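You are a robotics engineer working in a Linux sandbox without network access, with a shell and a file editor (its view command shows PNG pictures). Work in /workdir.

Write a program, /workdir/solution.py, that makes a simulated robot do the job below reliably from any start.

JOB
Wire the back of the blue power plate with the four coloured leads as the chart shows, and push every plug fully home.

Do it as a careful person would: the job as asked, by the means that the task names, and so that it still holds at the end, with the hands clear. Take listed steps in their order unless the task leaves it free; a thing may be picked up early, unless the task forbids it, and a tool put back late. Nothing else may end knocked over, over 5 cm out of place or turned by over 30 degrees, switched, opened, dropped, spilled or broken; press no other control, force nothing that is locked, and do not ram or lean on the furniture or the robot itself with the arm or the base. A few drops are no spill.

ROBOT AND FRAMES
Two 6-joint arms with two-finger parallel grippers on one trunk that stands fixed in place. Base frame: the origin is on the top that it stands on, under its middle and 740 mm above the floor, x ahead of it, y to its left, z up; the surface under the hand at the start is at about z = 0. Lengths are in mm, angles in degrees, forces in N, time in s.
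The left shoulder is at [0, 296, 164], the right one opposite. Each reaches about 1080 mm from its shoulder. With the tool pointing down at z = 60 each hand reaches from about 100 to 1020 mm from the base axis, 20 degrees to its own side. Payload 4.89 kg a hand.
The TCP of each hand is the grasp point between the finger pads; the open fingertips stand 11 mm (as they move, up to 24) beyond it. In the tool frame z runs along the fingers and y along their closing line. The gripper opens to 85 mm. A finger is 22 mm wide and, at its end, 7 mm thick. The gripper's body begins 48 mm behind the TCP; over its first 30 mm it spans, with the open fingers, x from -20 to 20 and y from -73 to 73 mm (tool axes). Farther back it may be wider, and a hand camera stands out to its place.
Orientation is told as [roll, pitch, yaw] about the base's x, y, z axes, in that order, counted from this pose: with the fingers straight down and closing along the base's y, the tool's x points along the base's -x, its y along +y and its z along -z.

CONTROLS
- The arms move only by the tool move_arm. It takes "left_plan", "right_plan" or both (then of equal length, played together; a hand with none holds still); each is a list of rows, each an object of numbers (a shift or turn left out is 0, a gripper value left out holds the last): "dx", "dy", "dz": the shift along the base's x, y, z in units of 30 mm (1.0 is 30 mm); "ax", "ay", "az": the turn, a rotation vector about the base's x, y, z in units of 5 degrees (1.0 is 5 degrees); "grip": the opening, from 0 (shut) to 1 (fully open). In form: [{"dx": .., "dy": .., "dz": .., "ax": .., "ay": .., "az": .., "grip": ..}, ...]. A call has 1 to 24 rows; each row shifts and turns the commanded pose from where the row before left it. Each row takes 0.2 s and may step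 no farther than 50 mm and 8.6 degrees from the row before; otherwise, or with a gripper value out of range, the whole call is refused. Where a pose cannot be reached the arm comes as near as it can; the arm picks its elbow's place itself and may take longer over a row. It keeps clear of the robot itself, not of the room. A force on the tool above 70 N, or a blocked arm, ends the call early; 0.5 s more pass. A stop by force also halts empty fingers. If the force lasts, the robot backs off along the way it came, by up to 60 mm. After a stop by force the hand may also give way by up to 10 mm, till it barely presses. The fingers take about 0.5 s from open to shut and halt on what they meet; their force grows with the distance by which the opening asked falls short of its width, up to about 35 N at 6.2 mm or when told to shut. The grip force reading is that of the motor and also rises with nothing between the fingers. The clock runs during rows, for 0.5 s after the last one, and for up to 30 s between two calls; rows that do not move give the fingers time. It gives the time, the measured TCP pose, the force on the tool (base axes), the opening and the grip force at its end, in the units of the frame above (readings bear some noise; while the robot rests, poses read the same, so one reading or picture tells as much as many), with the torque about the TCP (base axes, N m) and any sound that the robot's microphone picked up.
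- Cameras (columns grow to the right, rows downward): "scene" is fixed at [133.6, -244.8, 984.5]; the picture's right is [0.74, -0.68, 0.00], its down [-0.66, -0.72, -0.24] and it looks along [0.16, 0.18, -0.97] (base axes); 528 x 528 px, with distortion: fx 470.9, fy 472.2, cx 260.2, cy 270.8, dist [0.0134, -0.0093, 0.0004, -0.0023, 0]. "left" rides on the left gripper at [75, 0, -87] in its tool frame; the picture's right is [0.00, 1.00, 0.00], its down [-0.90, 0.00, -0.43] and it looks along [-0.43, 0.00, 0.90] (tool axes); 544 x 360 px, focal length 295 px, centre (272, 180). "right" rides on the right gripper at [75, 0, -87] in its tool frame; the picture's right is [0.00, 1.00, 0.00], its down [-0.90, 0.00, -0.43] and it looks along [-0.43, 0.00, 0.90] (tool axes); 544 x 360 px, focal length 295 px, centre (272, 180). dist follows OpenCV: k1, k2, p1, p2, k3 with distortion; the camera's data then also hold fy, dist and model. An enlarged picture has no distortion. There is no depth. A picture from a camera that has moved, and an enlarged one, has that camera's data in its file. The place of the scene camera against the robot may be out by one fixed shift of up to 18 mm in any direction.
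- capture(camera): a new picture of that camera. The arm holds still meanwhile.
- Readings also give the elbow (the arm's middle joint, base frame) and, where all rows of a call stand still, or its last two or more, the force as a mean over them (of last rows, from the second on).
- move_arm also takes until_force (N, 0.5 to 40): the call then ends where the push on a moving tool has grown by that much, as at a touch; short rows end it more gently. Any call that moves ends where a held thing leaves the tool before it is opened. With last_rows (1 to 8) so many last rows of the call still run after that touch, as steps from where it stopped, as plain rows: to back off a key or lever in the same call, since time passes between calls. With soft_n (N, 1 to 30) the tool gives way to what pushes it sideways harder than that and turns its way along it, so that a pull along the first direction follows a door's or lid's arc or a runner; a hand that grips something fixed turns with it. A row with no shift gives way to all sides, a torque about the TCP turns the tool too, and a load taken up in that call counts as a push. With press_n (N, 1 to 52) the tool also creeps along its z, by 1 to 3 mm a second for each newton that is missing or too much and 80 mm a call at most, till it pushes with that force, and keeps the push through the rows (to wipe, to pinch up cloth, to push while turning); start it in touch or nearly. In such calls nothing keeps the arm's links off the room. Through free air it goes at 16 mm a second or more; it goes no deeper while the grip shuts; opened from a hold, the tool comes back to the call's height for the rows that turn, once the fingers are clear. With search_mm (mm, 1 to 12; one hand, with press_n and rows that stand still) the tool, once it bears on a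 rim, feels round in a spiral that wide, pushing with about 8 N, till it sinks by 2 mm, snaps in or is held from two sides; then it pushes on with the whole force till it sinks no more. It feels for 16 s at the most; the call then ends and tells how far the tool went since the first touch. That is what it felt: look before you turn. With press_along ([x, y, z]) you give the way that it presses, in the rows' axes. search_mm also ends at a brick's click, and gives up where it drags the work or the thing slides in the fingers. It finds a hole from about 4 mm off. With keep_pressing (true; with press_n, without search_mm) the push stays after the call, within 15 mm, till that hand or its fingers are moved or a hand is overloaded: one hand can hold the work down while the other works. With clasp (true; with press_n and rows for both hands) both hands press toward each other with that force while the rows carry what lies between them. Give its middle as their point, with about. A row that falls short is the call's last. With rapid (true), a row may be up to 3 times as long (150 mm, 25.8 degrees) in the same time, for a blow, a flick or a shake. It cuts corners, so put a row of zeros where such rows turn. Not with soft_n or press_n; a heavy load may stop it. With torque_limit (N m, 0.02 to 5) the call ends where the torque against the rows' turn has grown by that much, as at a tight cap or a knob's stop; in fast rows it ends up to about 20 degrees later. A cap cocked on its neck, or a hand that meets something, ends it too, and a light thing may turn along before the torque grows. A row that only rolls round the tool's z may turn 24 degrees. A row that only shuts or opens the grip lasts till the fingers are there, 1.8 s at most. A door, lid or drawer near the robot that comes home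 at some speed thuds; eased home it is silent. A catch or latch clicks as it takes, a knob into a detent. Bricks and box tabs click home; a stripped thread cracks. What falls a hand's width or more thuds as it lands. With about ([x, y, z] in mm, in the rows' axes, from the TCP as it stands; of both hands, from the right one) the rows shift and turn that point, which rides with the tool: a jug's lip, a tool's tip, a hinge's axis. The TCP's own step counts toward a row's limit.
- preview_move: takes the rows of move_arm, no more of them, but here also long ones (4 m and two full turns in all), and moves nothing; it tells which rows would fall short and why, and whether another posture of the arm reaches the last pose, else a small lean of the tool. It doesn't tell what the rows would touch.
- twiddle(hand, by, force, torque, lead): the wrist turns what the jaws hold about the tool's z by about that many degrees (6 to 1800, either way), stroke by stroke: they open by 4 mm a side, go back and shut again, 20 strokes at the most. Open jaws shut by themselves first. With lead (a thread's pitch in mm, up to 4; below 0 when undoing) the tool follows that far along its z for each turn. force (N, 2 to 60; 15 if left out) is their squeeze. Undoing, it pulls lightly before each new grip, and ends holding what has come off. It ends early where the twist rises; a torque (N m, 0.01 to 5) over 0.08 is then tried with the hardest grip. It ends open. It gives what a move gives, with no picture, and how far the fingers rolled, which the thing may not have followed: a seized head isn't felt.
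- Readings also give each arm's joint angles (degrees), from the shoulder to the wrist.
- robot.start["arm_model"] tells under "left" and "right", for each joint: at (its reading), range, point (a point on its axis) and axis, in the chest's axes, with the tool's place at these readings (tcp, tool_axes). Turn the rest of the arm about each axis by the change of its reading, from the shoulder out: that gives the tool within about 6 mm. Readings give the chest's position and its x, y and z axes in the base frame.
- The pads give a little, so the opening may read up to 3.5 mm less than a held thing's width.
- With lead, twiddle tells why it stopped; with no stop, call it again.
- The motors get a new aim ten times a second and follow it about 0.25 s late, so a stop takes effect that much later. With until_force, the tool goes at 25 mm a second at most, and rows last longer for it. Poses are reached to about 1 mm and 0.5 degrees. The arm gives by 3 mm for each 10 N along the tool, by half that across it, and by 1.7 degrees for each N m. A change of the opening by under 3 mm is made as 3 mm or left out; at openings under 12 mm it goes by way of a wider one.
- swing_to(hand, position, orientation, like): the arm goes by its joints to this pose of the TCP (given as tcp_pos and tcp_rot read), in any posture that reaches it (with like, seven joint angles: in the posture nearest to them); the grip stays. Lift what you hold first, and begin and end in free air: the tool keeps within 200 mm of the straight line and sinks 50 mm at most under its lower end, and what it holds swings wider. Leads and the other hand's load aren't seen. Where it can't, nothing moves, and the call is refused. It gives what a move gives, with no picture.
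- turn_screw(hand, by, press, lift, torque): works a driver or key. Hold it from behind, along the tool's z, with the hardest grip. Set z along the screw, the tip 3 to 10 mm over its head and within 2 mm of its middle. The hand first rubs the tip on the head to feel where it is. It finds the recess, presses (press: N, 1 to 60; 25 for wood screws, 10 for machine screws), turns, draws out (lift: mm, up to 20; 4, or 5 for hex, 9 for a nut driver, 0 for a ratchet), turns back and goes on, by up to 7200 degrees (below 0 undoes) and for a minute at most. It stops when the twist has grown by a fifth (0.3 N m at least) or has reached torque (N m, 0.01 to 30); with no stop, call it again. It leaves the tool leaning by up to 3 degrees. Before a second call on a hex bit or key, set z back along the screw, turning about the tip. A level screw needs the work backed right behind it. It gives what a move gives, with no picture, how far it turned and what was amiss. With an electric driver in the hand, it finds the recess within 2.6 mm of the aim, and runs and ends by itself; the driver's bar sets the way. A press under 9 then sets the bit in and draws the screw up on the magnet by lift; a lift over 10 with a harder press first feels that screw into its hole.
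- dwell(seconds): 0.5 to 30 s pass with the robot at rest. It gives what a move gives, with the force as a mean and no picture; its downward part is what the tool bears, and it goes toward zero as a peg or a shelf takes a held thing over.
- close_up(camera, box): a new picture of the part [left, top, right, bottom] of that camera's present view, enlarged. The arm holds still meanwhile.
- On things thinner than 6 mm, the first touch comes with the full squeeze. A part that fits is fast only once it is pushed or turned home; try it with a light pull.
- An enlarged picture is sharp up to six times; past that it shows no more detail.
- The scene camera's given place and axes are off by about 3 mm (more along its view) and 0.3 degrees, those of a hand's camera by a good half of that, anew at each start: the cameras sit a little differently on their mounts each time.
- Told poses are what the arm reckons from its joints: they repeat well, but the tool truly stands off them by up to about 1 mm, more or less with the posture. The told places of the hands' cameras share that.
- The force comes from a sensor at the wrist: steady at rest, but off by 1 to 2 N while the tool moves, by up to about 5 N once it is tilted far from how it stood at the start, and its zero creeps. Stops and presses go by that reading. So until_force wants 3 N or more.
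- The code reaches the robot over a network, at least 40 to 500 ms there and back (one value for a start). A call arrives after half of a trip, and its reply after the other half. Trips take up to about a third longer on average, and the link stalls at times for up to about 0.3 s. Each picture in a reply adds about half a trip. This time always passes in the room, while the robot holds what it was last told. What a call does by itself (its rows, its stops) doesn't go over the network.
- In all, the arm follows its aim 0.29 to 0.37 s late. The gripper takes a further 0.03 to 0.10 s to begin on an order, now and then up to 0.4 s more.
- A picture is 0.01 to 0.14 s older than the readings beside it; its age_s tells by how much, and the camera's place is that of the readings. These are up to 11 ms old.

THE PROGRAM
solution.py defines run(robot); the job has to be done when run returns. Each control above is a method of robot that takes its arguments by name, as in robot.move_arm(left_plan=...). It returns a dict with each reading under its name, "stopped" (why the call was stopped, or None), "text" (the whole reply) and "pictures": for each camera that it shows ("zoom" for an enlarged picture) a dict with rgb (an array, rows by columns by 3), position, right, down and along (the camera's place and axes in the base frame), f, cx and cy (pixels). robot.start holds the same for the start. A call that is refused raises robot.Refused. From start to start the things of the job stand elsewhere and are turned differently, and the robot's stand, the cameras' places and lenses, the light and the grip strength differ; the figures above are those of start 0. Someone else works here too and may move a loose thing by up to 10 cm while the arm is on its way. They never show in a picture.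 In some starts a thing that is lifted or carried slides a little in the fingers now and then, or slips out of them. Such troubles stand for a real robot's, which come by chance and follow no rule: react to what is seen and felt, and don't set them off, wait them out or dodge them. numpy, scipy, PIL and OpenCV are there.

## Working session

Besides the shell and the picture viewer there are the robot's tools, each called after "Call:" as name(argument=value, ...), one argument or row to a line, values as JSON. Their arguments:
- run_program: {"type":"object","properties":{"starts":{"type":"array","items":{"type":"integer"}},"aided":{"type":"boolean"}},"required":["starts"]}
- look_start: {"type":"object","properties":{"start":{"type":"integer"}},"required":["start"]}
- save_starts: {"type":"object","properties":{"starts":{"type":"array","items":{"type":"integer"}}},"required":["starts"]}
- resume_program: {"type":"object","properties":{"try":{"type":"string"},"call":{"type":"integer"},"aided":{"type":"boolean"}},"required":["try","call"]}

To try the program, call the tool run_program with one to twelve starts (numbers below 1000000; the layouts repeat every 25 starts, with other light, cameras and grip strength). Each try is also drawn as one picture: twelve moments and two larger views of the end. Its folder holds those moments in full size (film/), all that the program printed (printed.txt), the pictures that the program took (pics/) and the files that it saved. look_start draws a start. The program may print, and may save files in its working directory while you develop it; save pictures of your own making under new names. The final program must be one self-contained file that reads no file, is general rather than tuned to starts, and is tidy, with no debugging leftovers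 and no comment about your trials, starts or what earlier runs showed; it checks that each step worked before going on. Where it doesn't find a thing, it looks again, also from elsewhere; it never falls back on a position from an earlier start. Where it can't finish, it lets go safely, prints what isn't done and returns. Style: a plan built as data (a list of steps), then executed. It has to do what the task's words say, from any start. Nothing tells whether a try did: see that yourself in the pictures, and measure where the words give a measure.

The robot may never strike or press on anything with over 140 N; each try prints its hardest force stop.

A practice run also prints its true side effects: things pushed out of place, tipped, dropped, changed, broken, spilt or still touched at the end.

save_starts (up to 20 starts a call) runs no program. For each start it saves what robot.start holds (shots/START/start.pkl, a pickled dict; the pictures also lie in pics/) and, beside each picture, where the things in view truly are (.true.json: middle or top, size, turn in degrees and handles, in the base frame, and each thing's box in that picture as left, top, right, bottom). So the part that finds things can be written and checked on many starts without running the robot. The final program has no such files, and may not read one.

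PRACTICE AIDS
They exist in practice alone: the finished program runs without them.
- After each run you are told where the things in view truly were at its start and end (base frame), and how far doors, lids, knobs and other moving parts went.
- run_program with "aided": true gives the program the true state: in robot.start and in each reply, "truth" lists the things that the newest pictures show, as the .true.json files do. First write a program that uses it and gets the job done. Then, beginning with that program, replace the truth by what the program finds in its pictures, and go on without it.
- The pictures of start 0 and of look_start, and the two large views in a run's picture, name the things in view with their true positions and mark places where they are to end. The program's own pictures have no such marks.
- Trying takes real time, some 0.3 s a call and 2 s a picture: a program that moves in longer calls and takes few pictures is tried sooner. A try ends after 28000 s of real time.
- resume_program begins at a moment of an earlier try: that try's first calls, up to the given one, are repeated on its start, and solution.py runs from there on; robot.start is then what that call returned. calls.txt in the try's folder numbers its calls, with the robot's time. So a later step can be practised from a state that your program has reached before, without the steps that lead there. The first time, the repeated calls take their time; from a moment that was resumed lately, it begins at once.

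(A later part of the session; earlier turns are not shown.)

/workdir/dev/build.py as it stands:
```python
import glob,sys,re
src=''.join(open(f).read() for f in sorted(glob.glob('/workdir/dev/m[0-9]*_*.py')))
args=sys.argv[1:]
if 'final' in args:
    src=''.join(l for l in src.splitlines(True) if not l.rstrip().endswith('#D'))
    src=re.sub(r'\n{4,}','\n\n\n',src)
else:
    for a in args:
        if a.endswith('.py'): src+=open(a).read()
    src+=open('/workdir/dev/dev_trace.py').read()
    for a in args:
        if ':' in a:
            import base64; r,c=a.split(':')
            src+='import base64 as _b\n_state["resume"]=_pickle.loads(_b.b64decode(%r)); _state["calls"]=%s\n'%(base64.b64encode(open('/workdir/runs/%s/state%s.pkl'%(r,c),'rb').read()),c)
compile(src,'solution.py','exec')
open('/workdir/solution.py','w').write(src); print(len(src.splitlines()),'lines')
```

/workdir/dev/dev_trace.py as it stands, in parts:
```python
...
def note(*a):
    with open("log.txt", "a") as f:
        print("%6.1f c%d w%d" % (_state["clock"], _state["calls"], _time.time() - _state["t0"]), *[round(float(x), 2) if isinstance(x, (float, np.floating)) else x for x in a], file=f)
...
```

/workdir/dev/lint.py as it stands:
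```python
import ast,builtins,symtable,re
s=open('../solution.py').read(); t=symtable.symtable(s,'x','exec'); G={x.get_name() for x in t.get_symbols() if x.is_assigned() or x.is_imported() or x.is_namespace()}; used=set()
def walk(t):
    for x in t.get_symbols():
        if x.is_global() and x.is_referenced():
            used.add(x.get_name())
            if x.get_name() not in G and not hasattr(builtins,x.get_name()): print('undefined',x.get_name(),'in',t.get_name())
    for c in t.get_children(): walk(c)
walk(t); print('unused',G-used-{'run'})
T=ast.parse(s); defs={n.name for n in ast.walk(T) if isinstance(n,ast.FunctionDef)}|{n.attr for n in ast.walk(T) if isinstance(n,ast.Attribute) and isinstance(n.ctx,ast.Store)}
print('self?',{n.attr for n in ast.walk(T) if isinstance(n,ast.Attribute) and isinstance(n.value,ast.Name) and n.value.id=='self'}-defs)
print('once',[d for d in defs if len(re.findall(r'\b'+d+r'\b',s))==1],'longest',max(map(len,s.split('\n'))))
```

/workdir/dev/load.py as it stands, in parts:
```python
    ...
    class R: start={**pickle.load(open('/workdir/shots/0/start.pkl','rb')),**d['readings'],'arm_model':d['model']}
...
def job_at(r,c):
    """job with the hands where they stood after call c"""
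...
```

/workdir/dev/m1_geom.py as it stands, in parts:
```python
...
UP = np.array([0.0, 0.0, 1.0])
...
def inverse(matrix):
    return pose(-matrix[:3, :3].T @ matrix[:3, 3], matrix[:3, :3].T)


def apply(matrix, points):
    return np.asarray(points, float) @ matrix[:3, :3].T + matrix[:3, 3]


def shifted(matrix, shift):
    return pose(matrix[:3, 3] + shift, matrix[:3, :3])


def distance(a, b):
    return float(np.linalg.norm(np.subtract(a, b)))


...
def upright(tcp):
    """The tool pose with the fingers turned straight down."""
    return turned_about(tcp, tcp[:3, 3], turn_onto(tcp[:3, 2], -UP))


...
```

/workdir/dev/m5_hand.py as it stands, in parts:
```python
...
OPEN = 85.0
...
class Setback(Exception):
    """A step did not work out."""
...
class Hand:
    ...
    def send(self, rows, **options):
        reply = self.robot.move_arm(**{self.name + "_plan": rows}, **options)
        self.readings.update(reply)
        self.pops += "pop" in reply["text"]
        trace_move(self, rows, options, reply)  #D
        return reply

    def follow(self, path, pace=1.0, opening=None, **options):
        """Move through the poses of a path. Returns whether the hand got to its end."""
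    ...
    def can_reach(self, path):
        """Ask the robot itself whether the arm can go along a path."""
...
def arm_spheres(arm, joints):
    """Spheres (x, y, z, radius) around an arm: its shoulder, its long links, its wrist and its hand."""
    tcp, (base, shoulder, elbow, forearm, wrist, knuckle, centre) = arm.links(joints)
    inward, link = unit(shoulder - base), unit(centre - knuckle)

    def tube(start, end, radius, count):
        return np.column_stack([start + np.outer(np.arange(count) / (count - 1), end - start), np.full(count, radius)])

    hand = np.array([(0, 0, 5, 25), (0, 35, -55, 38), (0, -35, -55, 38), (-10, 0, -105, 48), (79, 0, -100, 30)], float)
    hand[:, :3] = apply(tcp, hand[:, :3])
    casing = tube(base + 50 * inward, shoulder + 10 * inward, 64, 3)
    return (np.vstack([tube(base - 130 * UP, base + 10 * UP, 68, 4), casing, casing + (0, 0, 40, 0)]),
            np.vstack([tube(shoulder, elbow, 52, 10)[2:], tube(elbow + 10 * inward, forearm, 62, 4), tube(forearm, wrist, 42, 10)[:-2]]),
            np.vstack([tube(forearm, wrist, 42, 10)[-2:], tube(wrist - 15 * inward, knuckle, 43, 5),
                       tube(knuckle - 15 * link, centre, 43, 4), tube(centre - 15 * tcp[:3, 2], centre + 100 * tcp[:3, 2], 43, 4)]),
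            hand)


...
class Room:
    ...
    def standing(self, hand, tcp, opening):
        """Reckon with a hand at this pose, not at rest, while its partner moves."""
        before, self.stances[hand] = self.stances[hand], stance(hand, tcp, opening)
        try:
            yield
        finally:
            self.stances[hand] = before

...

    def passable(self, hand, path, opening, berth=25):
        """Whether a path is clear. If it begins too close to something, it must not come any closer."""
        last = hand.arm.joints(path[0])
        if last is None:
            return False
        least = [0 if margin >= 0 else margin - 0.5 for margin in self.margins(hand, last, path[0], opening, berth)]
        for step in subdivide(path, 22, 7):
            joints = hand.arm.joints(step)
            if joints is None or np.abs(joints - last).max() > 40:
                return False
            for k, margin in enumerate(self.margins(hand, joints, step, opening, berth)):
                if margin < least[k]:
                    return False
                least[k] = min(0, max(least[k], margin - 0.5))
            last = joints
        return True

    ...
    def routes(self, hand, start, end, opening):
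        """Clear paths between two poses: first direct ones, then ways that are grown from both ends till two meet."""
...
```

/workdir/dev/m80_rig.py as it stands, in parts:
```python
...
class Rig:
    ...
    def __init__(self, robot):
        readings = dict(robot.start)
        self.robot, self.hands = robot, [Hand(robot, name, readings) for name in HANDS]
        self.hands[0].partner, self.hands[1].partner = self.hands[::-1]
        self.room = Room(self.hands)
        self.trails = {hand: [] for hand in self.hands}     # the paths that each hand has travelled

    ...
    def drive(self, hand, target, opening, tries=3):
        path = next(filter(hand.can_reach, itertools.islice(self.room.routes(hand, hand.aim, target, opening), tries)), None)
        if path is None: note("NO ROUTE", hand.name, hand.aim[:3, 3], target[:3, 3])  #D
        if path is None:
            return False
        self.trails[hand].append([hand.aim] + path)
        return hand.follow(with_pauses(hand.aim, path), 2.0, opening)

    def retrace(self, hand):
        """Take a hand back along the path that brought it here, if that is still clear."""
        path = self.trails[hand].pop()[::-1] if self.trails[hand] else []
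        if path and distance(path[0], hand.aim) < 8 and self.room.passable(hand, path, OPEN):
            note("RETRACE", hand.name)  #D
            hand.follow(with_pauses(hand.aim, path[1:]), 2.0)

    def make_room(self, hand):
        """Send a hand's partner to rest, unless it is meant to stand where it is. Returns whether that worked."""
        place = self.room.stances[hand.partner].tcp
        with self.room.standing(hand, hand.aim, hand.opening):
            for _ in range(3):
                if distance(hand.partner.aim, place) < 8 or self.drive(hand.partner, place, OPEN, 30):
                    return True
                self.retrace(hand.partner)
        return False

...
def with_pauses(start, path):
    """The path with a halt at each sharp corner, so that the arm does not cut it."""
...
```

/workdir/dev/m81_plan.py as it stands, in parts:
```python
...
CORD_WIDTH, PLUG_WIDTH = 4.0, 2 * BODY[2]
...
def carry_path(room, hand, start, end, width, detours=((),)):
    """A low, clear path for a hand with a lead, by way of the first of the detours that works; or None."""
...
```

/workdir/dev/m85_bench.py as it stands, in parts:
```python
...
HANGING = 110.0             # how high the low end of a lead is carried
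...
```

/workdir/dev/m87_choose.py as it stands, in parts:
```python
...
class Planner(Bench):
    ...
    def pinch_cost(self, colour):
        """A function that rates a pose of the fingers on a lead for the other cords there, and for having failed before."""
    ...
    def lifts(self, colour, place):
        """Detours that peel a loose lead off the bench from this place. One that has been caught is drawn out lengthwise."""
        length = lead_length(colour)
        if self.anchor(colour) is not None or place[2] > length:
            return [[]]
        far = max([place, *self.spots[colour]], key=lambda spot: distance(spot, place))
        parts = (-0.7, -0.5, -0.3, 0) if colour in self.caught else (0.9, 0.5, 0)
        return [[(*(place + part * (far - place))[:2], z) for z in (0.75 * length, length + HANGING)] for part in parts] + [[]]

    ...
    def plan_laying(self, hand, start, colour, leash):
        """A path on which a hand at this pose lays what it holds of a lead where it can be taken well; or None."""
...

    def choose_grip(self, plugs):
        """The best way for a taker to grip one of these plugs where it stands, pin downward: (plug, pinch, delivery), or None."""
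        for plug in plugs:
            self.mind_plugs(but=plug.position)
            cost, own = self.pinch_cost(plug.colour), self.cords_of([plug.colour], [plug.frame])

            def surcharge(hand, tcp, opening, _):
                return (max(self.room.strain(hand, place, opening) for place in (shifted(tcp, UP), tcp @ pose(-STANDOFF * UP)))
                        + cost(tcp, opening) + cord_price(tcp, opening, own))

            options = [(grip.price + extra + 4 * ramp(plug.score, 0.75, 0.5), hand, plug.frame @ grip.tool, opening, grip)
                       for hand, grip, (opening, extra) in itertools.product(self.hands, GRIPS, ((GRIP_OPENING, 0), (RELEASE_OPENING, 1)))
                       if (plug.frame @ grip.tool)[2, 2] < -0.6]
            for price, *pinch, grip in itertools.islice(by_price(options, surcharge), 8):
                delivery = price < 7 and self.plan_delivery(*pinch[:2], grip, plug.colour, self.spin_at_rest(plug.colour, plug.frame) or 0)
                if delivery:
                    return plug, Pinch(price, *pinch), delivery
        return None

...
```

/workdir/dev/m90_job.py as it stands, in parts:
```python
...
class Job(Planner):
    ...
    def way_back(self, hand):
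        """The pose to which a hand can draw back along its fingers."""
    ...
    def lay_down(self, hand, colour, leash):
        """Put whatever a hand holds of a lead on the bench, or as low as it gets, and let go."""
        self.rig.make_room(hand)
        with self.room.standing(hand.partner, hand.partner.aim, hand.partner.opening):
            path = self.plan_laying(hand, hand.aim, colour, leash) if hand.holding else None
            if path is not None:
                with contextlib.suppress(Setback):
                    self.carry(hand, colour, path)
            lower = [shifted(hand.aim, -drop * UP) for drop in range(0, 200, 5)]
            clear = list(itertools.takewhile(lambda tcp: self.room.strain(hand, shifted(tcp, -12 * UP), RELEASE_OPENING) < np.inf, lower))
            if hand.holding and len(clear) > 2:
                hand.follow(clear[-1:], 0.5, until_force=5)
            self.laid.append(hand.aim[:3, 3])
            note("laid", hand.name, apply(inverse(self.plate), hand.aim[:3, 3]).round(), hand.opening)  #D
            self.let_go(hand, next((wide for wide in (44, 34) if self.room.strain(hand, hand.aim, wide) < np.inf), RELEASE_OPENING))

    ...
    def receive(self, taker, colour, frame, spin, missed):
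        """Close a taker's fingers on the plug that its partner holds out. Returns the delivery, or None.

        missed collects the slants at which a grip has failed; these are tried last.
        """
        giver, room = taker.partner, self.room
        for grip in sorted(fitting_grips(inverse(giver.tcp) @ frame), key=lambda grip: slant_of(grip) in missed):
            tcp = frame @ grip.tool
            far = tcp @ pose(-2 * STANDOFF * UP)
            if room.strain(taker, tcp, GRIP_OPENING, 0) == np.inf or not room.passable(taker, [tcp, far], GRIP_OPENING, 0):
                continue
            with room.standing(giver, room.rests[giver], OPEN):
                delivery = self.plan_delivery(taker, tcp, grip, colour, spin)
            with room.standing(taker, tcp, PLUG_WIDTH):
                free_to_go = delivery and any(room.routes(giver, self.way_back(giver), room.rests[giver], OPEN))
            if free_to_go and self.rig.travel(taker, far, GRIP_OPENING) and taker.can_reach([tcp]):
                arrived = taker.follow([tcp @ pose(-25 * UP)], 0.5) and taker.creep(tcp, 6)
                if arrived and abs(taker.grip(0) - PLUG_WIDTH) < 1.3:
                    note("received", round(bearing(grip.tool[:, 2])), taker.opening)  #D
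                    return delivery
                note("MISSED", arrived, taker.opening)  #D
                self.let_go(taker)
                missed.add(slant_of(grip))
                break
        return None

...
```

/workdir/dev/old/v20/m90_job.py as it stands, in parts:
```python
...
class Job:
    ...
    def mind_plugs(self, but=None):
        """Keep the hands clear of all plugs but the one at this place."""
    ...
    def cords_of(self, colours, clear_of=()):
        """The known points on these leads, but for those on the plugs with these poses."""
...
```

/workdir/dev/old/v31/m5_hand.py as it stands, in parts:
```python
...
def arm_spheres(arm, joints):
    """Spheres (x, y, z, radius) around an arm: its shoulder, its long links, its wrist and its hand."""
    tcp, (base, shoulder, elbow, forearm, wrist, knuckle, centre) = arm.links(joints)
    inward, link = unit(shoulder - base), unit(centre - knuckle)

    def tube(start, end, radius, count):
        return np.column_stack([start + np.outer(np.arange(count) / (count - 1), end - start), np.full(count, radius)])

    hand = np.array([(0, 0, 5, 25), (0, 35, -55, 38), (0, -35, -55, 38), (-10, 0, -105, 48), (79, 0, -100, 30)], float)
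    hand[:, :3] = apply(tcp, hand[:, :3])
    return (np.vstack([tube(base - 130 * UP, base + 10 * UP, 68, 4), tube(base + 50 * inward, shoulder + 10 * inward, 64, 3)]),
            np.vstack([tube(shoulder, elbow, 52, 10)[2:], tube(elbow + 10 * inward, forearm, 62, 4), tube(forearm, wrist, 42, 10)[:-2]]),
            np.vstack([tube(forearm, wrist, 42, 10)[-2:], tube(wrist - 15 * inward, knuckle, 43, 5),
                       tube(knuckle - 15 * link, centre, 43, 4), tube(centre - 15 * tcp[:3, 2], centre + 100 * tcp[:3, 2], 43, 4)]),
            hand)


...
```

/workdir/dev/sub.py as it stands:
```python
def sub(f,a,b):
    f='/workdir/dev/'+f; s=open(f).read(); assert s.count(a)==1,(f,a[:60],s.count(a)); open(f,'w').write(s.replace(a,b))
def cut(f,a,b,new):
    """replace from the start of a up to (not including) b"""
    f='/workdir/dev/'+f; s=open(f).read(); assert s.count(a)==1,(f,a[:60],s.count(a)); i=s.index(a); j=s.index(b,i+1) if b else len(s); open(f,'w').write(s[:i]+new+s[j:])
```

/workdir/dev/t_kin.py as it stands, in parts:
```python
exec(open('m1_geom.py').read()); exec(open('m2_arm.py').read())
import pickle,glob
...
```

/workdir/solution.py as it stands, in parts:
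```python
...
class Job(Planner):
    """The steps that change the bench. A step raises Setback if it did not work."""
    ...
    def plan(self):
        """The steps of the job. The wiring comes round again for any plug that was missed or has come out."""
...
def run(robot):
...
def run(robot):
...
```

```bash
cd /workdir/dev && mkdir -p old/v34 && cp m[0-9]*_*.py dev_trace.py old/v34/ && cat > e.py <<'E'
from sub import *
sub('m5_hand.py','''    casing = tube(base + 50 * inward, shoulder + 10 * inward, 64, 3)
    return (np.vstack([tube(base - 130 * UP, base + 10 * UP, 68, 4), casing, casing + (0, 0, 40, 0)]),''',
'''    return (np.vstack([tube(base - 130 * UP, base + 10 * UP, 68, 4), tube(base + 50 * inward, shoulder + 10 * inward, 64, 3)]),''')
sub('m5_hand.py','''    def passable(self, hand, path, opening, berth=25):
        """Whether a path is clear. If it begins too close to something, it must not come any closer."""''',
'''    def passable(self, hand, path, opening, berth=25, grace=0):
        """Whether a path keeps its margins to within some grace. If it begins too close to something, it must come no closer."""''')
sub('m5_hand.py','if margin < least[k]:','if margin < least[k] - grace:')
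sub('m5_hand.py','''        reply = self.robot.move_arm(**{self.name + "_plan": rows}, **options)
        self.readings''','''        try:
            reply = self.robot.move_arm(**{self.name + "_plan": rows}, **options)
        except self.robot.Refused as refusal:
            raise Setback(f"a move was refused: {refusal}") from refusal
        self.readings''')
sub('m80_rig.py','''        self.trails = {hand: [] for hand in self.hands}     # the paths that each hand has travelled''',
'''        self.trails = {hand: [] for hand in self.hands}     # for each hand, known ways back toward its rest, the next one last''')
sub('m80_rig.py','self.trails[hand].append([hand.aim] + path)','self.trails[hand].append(path[::-1] + [hand.aim])')
cut('m80_rig.py','    def retrace','    def make_room','''    def retrace(self, hand):
        """Take a hand along its known way back, if that is still clear."""
        path = self.trails[hand].pop() if self.trails[hand] else []
        if path and distance(path[0], hand.aim) < 8 and self.room.passable(hand, path, OPEN, grace=3) and hand.can_reach(path[1:]):
            note("RETRACE", hand.name)  #D
            hand.follow(with_pauses(hand.aim, path[1:]), 2.0, OPEN)

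''')
sub('m90_job.py','''                free_to_go = delivery and any(room.routes(giver, self.way_back(giver), room.rests[giver], OPEN))
            if free_to_go and self.rig''','''                drawn_back = self.way_back(giver)
                way_out = delivery and next(room.routes(giver, drawn_back, room.rests[giver], OPEN), None)
            if way_out and self.rig''')
sub('m90_job.py','''taker.opening)  #D
                    return delivery''','''taker.opening)  #D
                    self.rig.trails[giver].append([drawn_back] + way_out)
                    return delivery''')
sub('m90_job.py','''            path = self.plan_laying(hand, hand.aim, colour, leash) if hand.holding else None
            if path is not None:''','''            path = hand.holding and (self.plan_laying(hand, hand.aim, colour, leash)
                                     or carry_path(self.room, hand, hand.aim, upright(hand.aim), PLUG_WIDTH))
            if path:''')
sub('m87_choose.py','''        return [[(*(place + part * (far - place))[:2], z) for z in (0.75 * length, length + HANGING)] for part in parts] + [[]]''',
'''        spots = [(place + part * (far - place))[:2] for part in parts]
        return [[(*spot, z) for z in (0.75 * length, length + HANGING)] for spot in spots
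                if all(distance(spot, hand.arm.base[:2]) > 215 for hand in self.hands)] + [[]]''')
sub('m87_choose.py','''        for plug in plugs:
            self.mind_plugs(but=plug.position)
            cost, own = self.pinch_cost(plug.colour), self.cords_of([plug.colour], [plug.frame])
''','''        for plug in filter(self.faces_free, plugs):
            self.mind_plugs(but=plug.position)
            cost, own = self.pinch_cost(plug.colour), self.cords_of([plug.colour], [plug.frame])
''')
sub('m87_choose.py','''    def choose_grip(self''','''    def faces_free(self, plug):
        """Whether a plug's own cord keeps away from its broad faces."""
        x, y, z = apply(inverse(plug.frame), self.cords_of([plug.colour], [plug.frame])).T
        return not np.any((np.hypot(x, y) < 20) & (y < 5) & (np.abs(z) > 4.5) & (np.abs(z) < 12))

    def choose_grip(self''')
E
python3 e.py && python3 build.py && python3 lint.py; diff old/v33/m5_hand.py m5_hand.py | head -40; grep -E " c(30[6-9]|31[0-4]) " ../runs/034_start267/log.txt | cut -c1-170
```

```text
2550 lines
unused {'size'}
self? {'CORNER', 'SCALE', 'CELL'}
once ['__getattr__'] longest 280
83a84
>         self.pops = 0                   # how often a plug was heard to come out while this hand moved
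111c112,115
<         reply = self.robot.move_arm(**{self.name + "_plan": rows}, **options)
---
>         try:
>             reply = self.robot.move_arm(**{self.name + "_plan": rows}, **options)
>         except self.robot.Refused as refusal:
>             raise Setback(f"a move was refused: {refusal}") from refusal
112a117
>         self.pops += "pop" in reply["text"]
201,202c206
<     casing = tube(base + 50 * inward, shoulder + 10 * inward, 64, 3)
<     return (np.vstack([tube(base - 130 * UP, base + 10 * UP, 68, 4), casing, casing + (0, 0, 40, 0)]),
---
>     return (np.vstack([tube(base - 130 * UP, base + 10 * UP, 68, 4), tube(base + 50 * inward, shoulder + 10 * inward, 64, 3)]),
302,303c306,307
<     def passable(self, hand, path, opening, berth=25):
<         """Whether a path is clear. If it begins too close to something, it must not come any closer."""
---
>     def passable(self, hand, path, opening, berth=25, grace=0):
>         """Whether a path keeps its margins to within some grace. If it begins too close to something, it must come no closer."""
313c317
<                 if margin < least[k]:
---
>                 if margin < least[k] - grace:
 565.9 c306 w785    mv l 15  [414.8, -435.2, 246.8] [-39.6, 10.8, -1.0] F [1.3, 0.3, 0.4] [0.06, 0.08, -0.09] o 22.8
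 568.0 c308 w789    mv l 5  [403.1, -483.1, 191.1] [-39.6, 10.8, -1.0] F [2.1, 1.0, 0.2] [-0.04, 0.18, -0.13] o 22.8
 570.2 c309 w794    mv l 4 {'until_force': 6} [398.0, -499.5, 170.3] [-39.9, 10.5, -0.6] F [1.0, 0.3, 0.4] [0.08, 0.05, -0.06] o 22.8
 571.5 c310 w797    mv l 1  [398.1, -499.5, 170.5] [-39.9, 10.4, -0.6] F [1.7, 0.3, 1.2] [0.01, 0.1, -0.09] o 12.0
 571.5 c310 w797 received -30 12.0
 572.8 c311 w800    mv r 1  [398.2, -544.2, 152.2] [23.3, 34.7, -66.3] F [0.3, 0.7, -1.6] [0.04, -0.05, 0.04] o 18.8
 575.1 c312 w802    mv r 7  [383.1, -608.1, 228.3] [23.2, 34.7, -66.3] F [0.8, 1.2, -2.3] [0.04, -0.01, 0.06] o 18.8
 575.1 c312 w802 deliver switch OUT 150
 575.1 c312 w810 NO ROUTE right [ 382.82 -608.12  226.51] [-337.61 -812.73  424.27]
 575.1 c312 w819 NO ROUTE right [ 382.82 -608.12  226.51] [-337.61 -812.73  424.27]
 575.1 c312 w827 NO ROUTE right [ 382.82 -608.12  226.51] [-337.61 -812.73  424.27]
 575.1 c312 w835 NO ROUTE right [ 382.82 -608.12  226.51] [-337.61 -812.73  424.27]
 575.1 c312 w844 NO ROUTE right [ 382.82 -608.12  226.51] [-337.61 -812.73  424.27]
 575.1 c312 w853 NO ROUTE right [ 382.82 -608.12  226.51] [-337.61 -812.73  424.27]
 575.1 c312 w853 laid left [-17.  58. 168.] 12.0
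 606.4 c313 w880    mv l 1  [398.0, -499.6, 170.2] [-39.9, 10.5, -0.6] F [1.9, -0.1, 0.1] [0.06, 0.15, -0.14] o 44.0
 608.8 c314 w883    mv l 7  [412.5, -435.0, 245.3] [-39.9, 10.5, -0.6] F [2.0, 0.0, -0.4] [0.03, 0.16, -0.17] o 44.0
 608.8 c314 w883 SETBACK the other hand is in the way
 608.8 c314 w883 STEP connect plug 2 of the yellow lead
```

```bash
cd /workdir/dev && cat > q.py <<'E'
from load import *
J=job_at('034_start267',312); L,R=J.hands; room=J.room; rng=np.random.default_rng(1)
for k in range(8):
    t=shifted(L.aim,rng.normal(0,1,3)); g=shifted(R.aim,rng.normal(0,1,3))
    with room.standing(L,t,PLUG_WIDTH): way=next(room.routes(R,g,room.rests[R],OPEN),None)
    with room.standing(L,L.aim,12): print(k,way and len(way), way and room.passable(R,[g]+way,OPEN), way and room.passable(R,[g]+way,OPEN,grace=3))
E
timeout 500 python3 q.py 2>&1 | tail -9
```

```text
0 None None None
1 None None None
2 None None None
3 None None None
4 None None None
5 6 False True
6 None None None
7 None None None
```

```bash
cd /workdir/dev && cat m4_plug.py | head -c 12000
```

```text
# ---------------------------------------------------------------- plugs
# A plug's frame sits in the middle of its body: x runs out along the pin, y out along the boot.

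BODY = np.array([9.0, 7.0, 6.0])            # half sizes
PIN_TIP = np.array([19.0, 0.0, 0.0])
BOOT_X, BOOT_RADIUS = -1.0, 3.0


def plug_parts():
    ring = np.array([heading(a)[:2] for a in range(0, 360, 20)])
    rounding = 1.3 * unit([[1, 0, 0], [0, 1, 0], [0, 0, 1], [1, 1, 0], [1, 0, 1], [0, 1, 1], [1, 1, 1]])

    def sleeve(radius, stations):
        return np.array([[BOOT_X + radius * c, y, radius * s] for y in stations for c, s in ring])

    return {"body": np.vstack([sign * (BODY - 1.3 + rounding) for sign in box_corners((-1, -1, -1), (1, 1, 1))]),
            "boot": sleeve(BOOT_RADIUS, (7.0, 12.0)),
            "pin": np.array([[x, r * c, r * s] for x, r in ((9, 2.0), (17.6, 2.0), (19, 1.0)) for c, s in ring]),
            "cord": sleeve(2.2, (12.0, 15.0))}


PARTS = plug_parts()
FLAT_TURNS = [turn(a * UP) @ turn([flip, 0, 0]) for a in range(0, 360, 15) for flip in (0, 180)]
ANY_TURNS = [turn(a * UP) @ turn([0, dip, 0]) @ turn([roll, 0, 0]) for a in range(0, 360, 24)
             for dip, step in ((0, 30), (30, 36), (-30, 36), (60, 60), (-60, 60), (90, 360), (-90, 360))
             for roll in range(0, 360, step)]
LOOKALIKE_TURNS = [pose(axes=turn(rotvec)) for rotvec in [(0, a, 0) for a in range(45, 360, 45)]
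                   + [(a, 0, 0) for a in (90, 180, 270)] + [180 * heading(45)]]
NUDGES = [[pose(size * step[:3], turn(4 * size * step[3:])) for step in np.random.default_rng(k).normal(size=(12, 6))]
          for k, size in enumerate((2.5, 1.5, 0.8))]


class Plug:
    """A plug as it was seen: its pose, and which share of each part's outline showed in the pictures."""

    def __init__(self, colour, frame, shown):
        self.colour, self.frame, self.shown = colour, frame, shown
        self.position = frame[:3, 3]
        self.lowest = apply(frame, np.vstack([PARTS["body"], PARTS["pin"]]))[:, 2].min()
        self.score = (0.45 * shown["body"] + 0.2 * shown["boot"] + 0.2 * shown["pin"] + 0.15 * shown["colour"]
                      - 0.2 * ramp(self.lowest, -3, -12))


class Patch:
    """The part of a picture around a plug, prepared for matching the plug's outline."""

    SCALE = 5.0

    def __init__(self, view, colour, point, strictness=0.85):
        self.strictness = strictness        # how much an edge must have the plug's colour on its inner side alone
        self.view = view.crop(point, 36, self.SCALE)
        self.mask, self.brass = self.view.mask(colour), cv2.dilate(self.view.mask("brass"), disk(2))
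        self.tone = np.log(self.view.rgb.astype(np.float32) + 25)
        self.hidden = self.view.hidden.astype(np.float32)

    def outline(self, frame):
        """Points on the visible outline with their outward normals in the picture and their part's name."""
        hulls = {}
        for name, points in PARTS.items():
            points = apply(frame, points)
            pixels = self.view.project(points)
            order = cv2.convexHull(pixels.astype(np.float32), returnPoints=False)[:, 0]
            edges = np.roll(pixels[order], -1, axis=0) - pixels[order]
            hulls[name] = points[order], pixels[order], edges, unit(edges[:, ::-1] * [1, -1])
        found = []
        for name in ("body", "boot", "pin"):
            corners, _, edges, normals = hulls[name]
            run = np.concatenate([[0], np.cumsum(np.linalg.norm(edges, axis=1))])
            along = np.interp(np.arange(2, run[-1], self.SCALE), run, np.arange(len(run)))
            edge, part = along.astype(int), (along % 1)[:, None]
            points = corners[edge] * (1 - part) + corners[(edge + 1) % len(corners)] * part
            pixels = self.view.project(points)
            free = self.view.sample(self.hidden, pixels + 2 * normals[edge], 1.0) < 0.1
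            for other, (_, their_pixels, _, their_normals) in hulls.items():
                if other != name:
                    free &= (pixels @ their_normals.T - (their_pixels * their_normals).sum(axis=1)).max(axis=1) > 1.5
            found.append((points[free], normals[edge][free], np.full(free.sum(), name, "U4")))
        return [np.concatenate(column) for column in zip(*found)]

    def edges(self, frame, span):
        """For each outline point, how far along its normal the best edge lies (pixels) and how clear it is."""
        points, normals, names = self.outline(frame)
        if not len(points):
            return points, normals, names, np.zeros(0), np.zeros(0)
        half = max(2, int(round(span * self.SCALE)))
        steps = np.arange(-half - 4, half + 5)
        pixels = self.view.project(points)[:, None] + steps[None, :, None] * normals[:, None]
        aside = 1.5 * normals[:, None, ::-1] * [1, -1]
        tone = (self.view.sample(self.tone, pixels + aside) + self.view.sample(self.tone, pixels - aside)) / 2
        mask = self.view.sample(self.mask, pixels)
        step = np.linalg.norm(tone[:, 4:-2] - tone[:, 2:-4], axis=2)
        sided = (1 - self.strictness * (1 - mask[:, :-6])) * (1 - 0.6 * self.strictness * mask[:, 6:])
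        brass = self.view.sample(self.brass, pixels[:, :-6] - 5 * normals[:, None])
        sided = np.where((names == "pin")[:, None], 1 - self.strictness * (1 - brass), sided)
        step[self.view.sample(self.hidden, pixels, 1.0)[:, 3:-3] > 0.1] = 0.0
        strength = np.sqrt(step) * sided
        weighed = strength * np.exp(-0.5 * (steps[3:-3] / (1.2 * half)) ** 2)
        best, rows = 1 + weighed[:, 1:-1].argmax(axis=1), np.arange(len(points))
        before, peak, after = (strength[rows, best + k] for k in (-1, 0, 1))
        offset = steps[3:-3][best] + np.clip(0.5 * (after - before) / np.maximum(2 * peak - before - after, 1e-3), -0.5, 0.5)
        return points, normals, names, offset, ramp(step[rows, best], 0.04, 0.2) * sided[rows, best]


def refine_plug(patches, colour, frame, spans, stiffness=(0.03, 3.0)):
    """Gauss-Newton fit of the outline to the edges, held weakly (per mm, per radian) to where it began.

    Each picture may also slide a little, since the cameras' places are not known exactly.
    """
    start, slides = frame, np.zeros((len(patches), 3))
    hold = np.concatenate([np.repeat(stiffness, 3), np.full(slides.size, 4.0 if len(patches) > 1 else 400.0)])
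    damping = np.concatenate([np.repeat([0.3, 20.0], 3), np.zeros(slides.size)])
    for span in spans:
        matrix = np.diag(hold + span * damping)
        vector = hold * np.concatenate([start[:3, 3] - frame[:3, 3], np.radians(turn_between(frame, start)), -slides.ravel()])
        for k, patch in enumerate(patches):
            points, normals, _, offset, clear = patch.edges(shifted(frame, slides[k]), span)
            camera = patch.view.camera
            local = (points - camera[:3, 3]) @ camera[:3, :3]
            push = np.column_stack([normals, -(normals * local[:, :2]).sum(axis=1) / local[:, 2]]) @ camera[:3, :3].T
            slope = np.zeros((len(points), len(hold)))
            slope[:, :3] = slope[:, 6 + 3 * k:9 + 3 * k] = push
            slope[:, 3:6] = np.cross(points - frame[:3, 3], push)
            error = offset / patch.SCALE
            weight = clear / (1 + (error / (0.1 + 0.3 * span)) ** 2)
            matrix, vector = matrix + slope.T @ (slope * weight[:, None]), vector + slope.T @ (weight * error)
        change = np.linalg.solve(matrix, vector)
        frame = pose(frame[:3, 3] + change[:3], turn(np.degrees(change[3:6])) @ frame[:3, :3])
        slides = slides + change[6:].reshape(-1, 3)
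    return judge_plug(patches, colour, frame, slides)


def judge_plug(patches, colour, frame, slides):
    edges = [patch.edges(shifted(frame, slide), 0.4) for patch, slide in zip(patches, slides)]
    names, clear = (np.concatenate([e[k] for e in edges]) for k in (2, 4))
    shown = {}
    for name, usual in (("body", 20), ("boot", 9), ("pin", 19)):
        count = (names == name).sum()
        missing = max(0, usual * len(patches) - count)
        shown[name] = (clear[names == name].sum() + 0.25 * missing) / (count + missing)
    inner = apply(frame, np.vstack([box_corners(-BODY * k, BODY * k) for k in (0.35, 0.75)]))
    seen = np.concatenate([p.view.sample(p.mask, p.view.project(inner))[p.view.shows(inner)] for p in patches])
    shown["colour"] = seen.sum() / (len(seen) + 0.5)
    return Plug(colour, frame, shown)


def track_plug(views, colour, frame, stiffness=(0.03, 3.0)):
    """The plug's pose, where it is known to within a few mm."""
    patches = [Patch(view, colour, frame[:3, 3], 0.3) for view in views]
    fits = [refine_plug(patches, colour, frame, spans + (1.2, 0.8, 0.5, 0.5), stiffness) for spans in ((), (4, 3, 2))]
    return fits[1] if fits[1].score > fits[0].score + 0.05 else fits[0]


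def guess_plug(views, colour, near):
    """For the likeliest two places near a point, poses whose silhouettes cover much of a plug's colour."""
    views = [view.crop(near, 36, 1.25) for view in views]
    masks = [np.where(view.hidden, 0.4, view.mask(colour)).astype(np.float32) for view in views]
    masks = [0.2 * mask + 0.8 * cv2.morphologyEx(mask, cv2.MORPH_CLOSE, disk(3)) for mask in masks]

    def overlap(frame):
        total = 0.0
        for view, mask in zip(views, masks):
            shape = view.paint(np.zeros_like(view.hidden), apply(frame, np.vstack([PARTS["boot"], PARTS["cord"]])), 2)
            total += (view.paint(shape, apply(frame, PARTS["body"])) * (mask - 0.5)).sum()
        return total

    places = near + lattice(range(-16, 17), range(-16, 17), range(-24, 25, 2)).reshape(33, -1, 3)
    blobs = [cv2.GaussianBlur(mask, (0, 0), 5) - 0.6 * cv2.GaussianBlur(mask, (0, 0), 12) for mask in masks]
    fill = np.mean([view.sample(blob, view.project(places)) for view, blob in zip(views, blobs)], axis=0) * (places[..., 2] > 4)
    for _ in range(2):
        if fill.max() > 0.25:
            middle, starts = places.reshape(-1, 3)[fill.argmax()], []
            fill *= np.linalg.norm((places - middle) * (1, 1, 0.5), axis=2) > 11
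            for turns, most in ((FLAT_TURNS, 4), (ANY_TURNS, 16)):
                for frame in sorted((pose(middle, axes) for axes in turns), key=overlap, reverse=True):
                    if len(starts) < most and all(np.trace(frame[:3, :3].T @ other[:3, :3]) < 2.6 for other in starts):
                        starts.append(frame)
            yield starts


def fit_plug(views, colour, near, plain_views):
    """The pose of the plug near a point, whichever way it is turned; None if nothing is there."""
    fits = []
    for starts in guess_plug(plain_views, colour, near):
        patches = [Patch(view, colour, starts[0][:3, 3]) for view in views]
        rough = sorted((refine_plug(patches, colour, frame, (3, 2, 1.5, 1, 0.7)) for frame in starts), key=lambda plug: -plug.score)
        frames, found = [plug.frame for plug in rough[:4]], []
        for changes in (NUDGES[0], LOOKALIKE_TURNS, *NUDGES[1:], ()):
            found += [refine_plug(patches, colour, frame, (2, 1.5, 1.2, 0.8, 0.5, 0.5)) for frame in frames]
            best = max(found, key=lambda plug: plug.score)
            frames = [best.frame @ change for change in changes]
        fits.append(best)
    return max(fits, key=lambda plug: plug.score, default=None)
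```

```bash
cd /workdir/dev && python3 build.py final && cd .. && grep -nE "note\(|trace_(move|view|plug|under|choice|step)|_state|dump\(|#D|open\(|pickle|skip_step" solution.py; python3 -m pyflakes solution.py 2>&1 | head; awk '{ if (length($0)>m) m=length($0) } END {print m}' solution.py; head -20 solution.py; python3 -c "
import solution; print('ok')"
```

```text
2437 lines
python3.13: No module named pyflakes
148
import contextlib
import functools
import heapq
import itertools
from collections import namedtuple

import cv2
import numpy as np
from scipy import ndimage
from scipy.optimize import least_squares
from scipy.sparse.csgraph import connected_components
from scipy.spatial import cKDTree
from scipy.spatial.distance import cdist
from scipy.spatial.transform import Rotation

# ---------------------------------------------------------------- geometry
# A pose is a 4x4 matrix; lengths are in mm, angles in degrees.

UP = np.array([0.0, 0.0, 1.0])
TOOL_DOWN = np.diag([-1.0, 1.0, -1.0])
ok
```

```bash
cd /workdir/dev && cat > e.py <<'E'
from sub import *
sub('m1_geom.py','import contextlib\n','''"""Wire the back of the power plate with the four leads, and push every plug home.

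The hand cameras find the plate, the clutter, the cords and the plugs. One hand lifts a plug by its pin; the other takes
it from behind, feels it into its terminal and presses it home. Each plug is then checked by feel and by sight.
Job.plan() lists the steps, and run() carries them out.
"""

import contextlib
''')
E
python3 e.py; python3 build.py final; cat lint.py; python3 lint.py; grep -nE "^\S.*$" ../solution.py | grep -B0 "^[0-9]*:# ---" ; python3 - <<'E'
import re
s=open('/workdir/solution.py').read()
for m in re.finditer(r'(\n+)# -{20,}',s): print(len(m[1]),end=' ')
import ast,builtins,symtable
t=symtable.symtable(s,'s','exec'); top={x.get_name() for x in t.get_symbols() if x.is_assigned() or x.is_imported() or x.is_namespace()}
def walk(t):
    for x in t.get_symbols():
        if x.is_global() and x.is_referenced() and x.get_name() not in top and not hasattr(builtins,x.get_name()): print('undefined',x.get_name(),t.get_name())
        if t.get_type()=='function' and x.is_local() and not x.is_referenced() and not x.get_name().startswith(('_','.')) and not any(x.get_name() in [y.get_name() for y in c.get_symbols()] for c in t.get_children()): print('unused',x.get_name(),t.get_name())
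    for c in t.get_children(): walk(c)
walk(t)
E
```

```text
2444 lines
import ast,builtins,symtable,re
s=open('../solution.py').read(); t=symtable.symtable(s,'x','exec'); G={x.get_name() for x in t.get_symbols() if x.is_assigned() or x.is_imported() or x.is_namespace()}; used=set()
def walk(t):
    for x in t.get_symbols():
        if x.is_global() and x.is_referenced():
            used.add(x.get_name())
            if x.get_name() not in G and not hasattr(builtins,x.get_name()): print('undefined',x.get_name(),'in',t.get_name())
    for c in t.get_children(): walk(c)
walk(t); print('unused',G-used-{'run'})
T=ast.parse(s); defs={n.name for n in ast.walk(T) if isinstance(n,ast.FunctionDef)}|{n.attr for n in ast.walk(T) if isinstance(n,ast.Attribute) and isinstance(n.ctx,ast.Store)}
print('self?',{n.attr for n in ast.walk(T) if isinstance(n,ast.Attribute) and isinstance(n.value,ast.Name) and n.value.id=='self'}-defs)
print('once',[d for d in defs if len(re.findall(r'\b'+d+r'\b',s))==1],'longest',max(map(len,s.split('\n'))))
unused {'size'}
self? {'CORNER', 'CELL', 'SCALE'}
once [] longest 148
23:# ---------------------------------------------------------------- geometry
--
168:# ---------------------------------------------------------------- arm kinematics
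--
234:# ---------------------------------------------------------------- pictures
--
337:# ---------------------------------------------------------------- plugs
--
531:# ---------------------------------------------------------------- hands
--
711:# ---------------------------------------------------------------- keeping clear
--
905:# ---------------------------------------------------------------- the plate
--
986:# ---------------------------------------------------------------- the bench around the plate
--
1230:# ---------------------------------------------------------------- travelling and looking
--
1336:# ---------------------------------------------------------------- ways to hold and carry a lead
--
1536:# ---------------------------------------------------------------- knowing the bench
--
1728:# ---------------------------------------------------------------- choosing what to do
--
2020:# ---------------------------------------------------------------- the job
2 3 3 2 3 3 3 3 3 3 3 3 3 unused self sample
unused rounding plug_parts
unused radius sleeve
unused inner judge_plug
unused k genexpr
unused colour track_plug
unused frame track_plug
unused stiffness track_plug
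unused patches track_plug
unused colour guess_plug
unused trim errors
unused frame errors
unused slides errors
unused back errors
unused spots bench_cast
unused view place_on_rays
unused local cord_points
unused readings __init__
unused ray lambda
unused flipped list_pinches
unused plate list_seats
unused terminal list_seats
unused taken list_seats
unused unswung carry_path
unused self free_terminals
unused cost overview
unused but mind_plugs
unused anchors survey
unused self cords_of
unused colour other_cords
unused whole stretches_by
unused spots plan_meeting
unused far lifts
unused spot paying_out
unused axes paying_out
unused self true_grip
unused top push_on
unused cords push_on
unused colour plan
```

```bash
cd /workdir/dev && sed -i '1s/^/\n/' m4_plug.py && python3 build.py final && cp ../solution.py old/final35.py && md5sum ../solution.py
```

```text
2445 lines
dff4ef383d71476c3afa90605a51a934  ../solution.py
```

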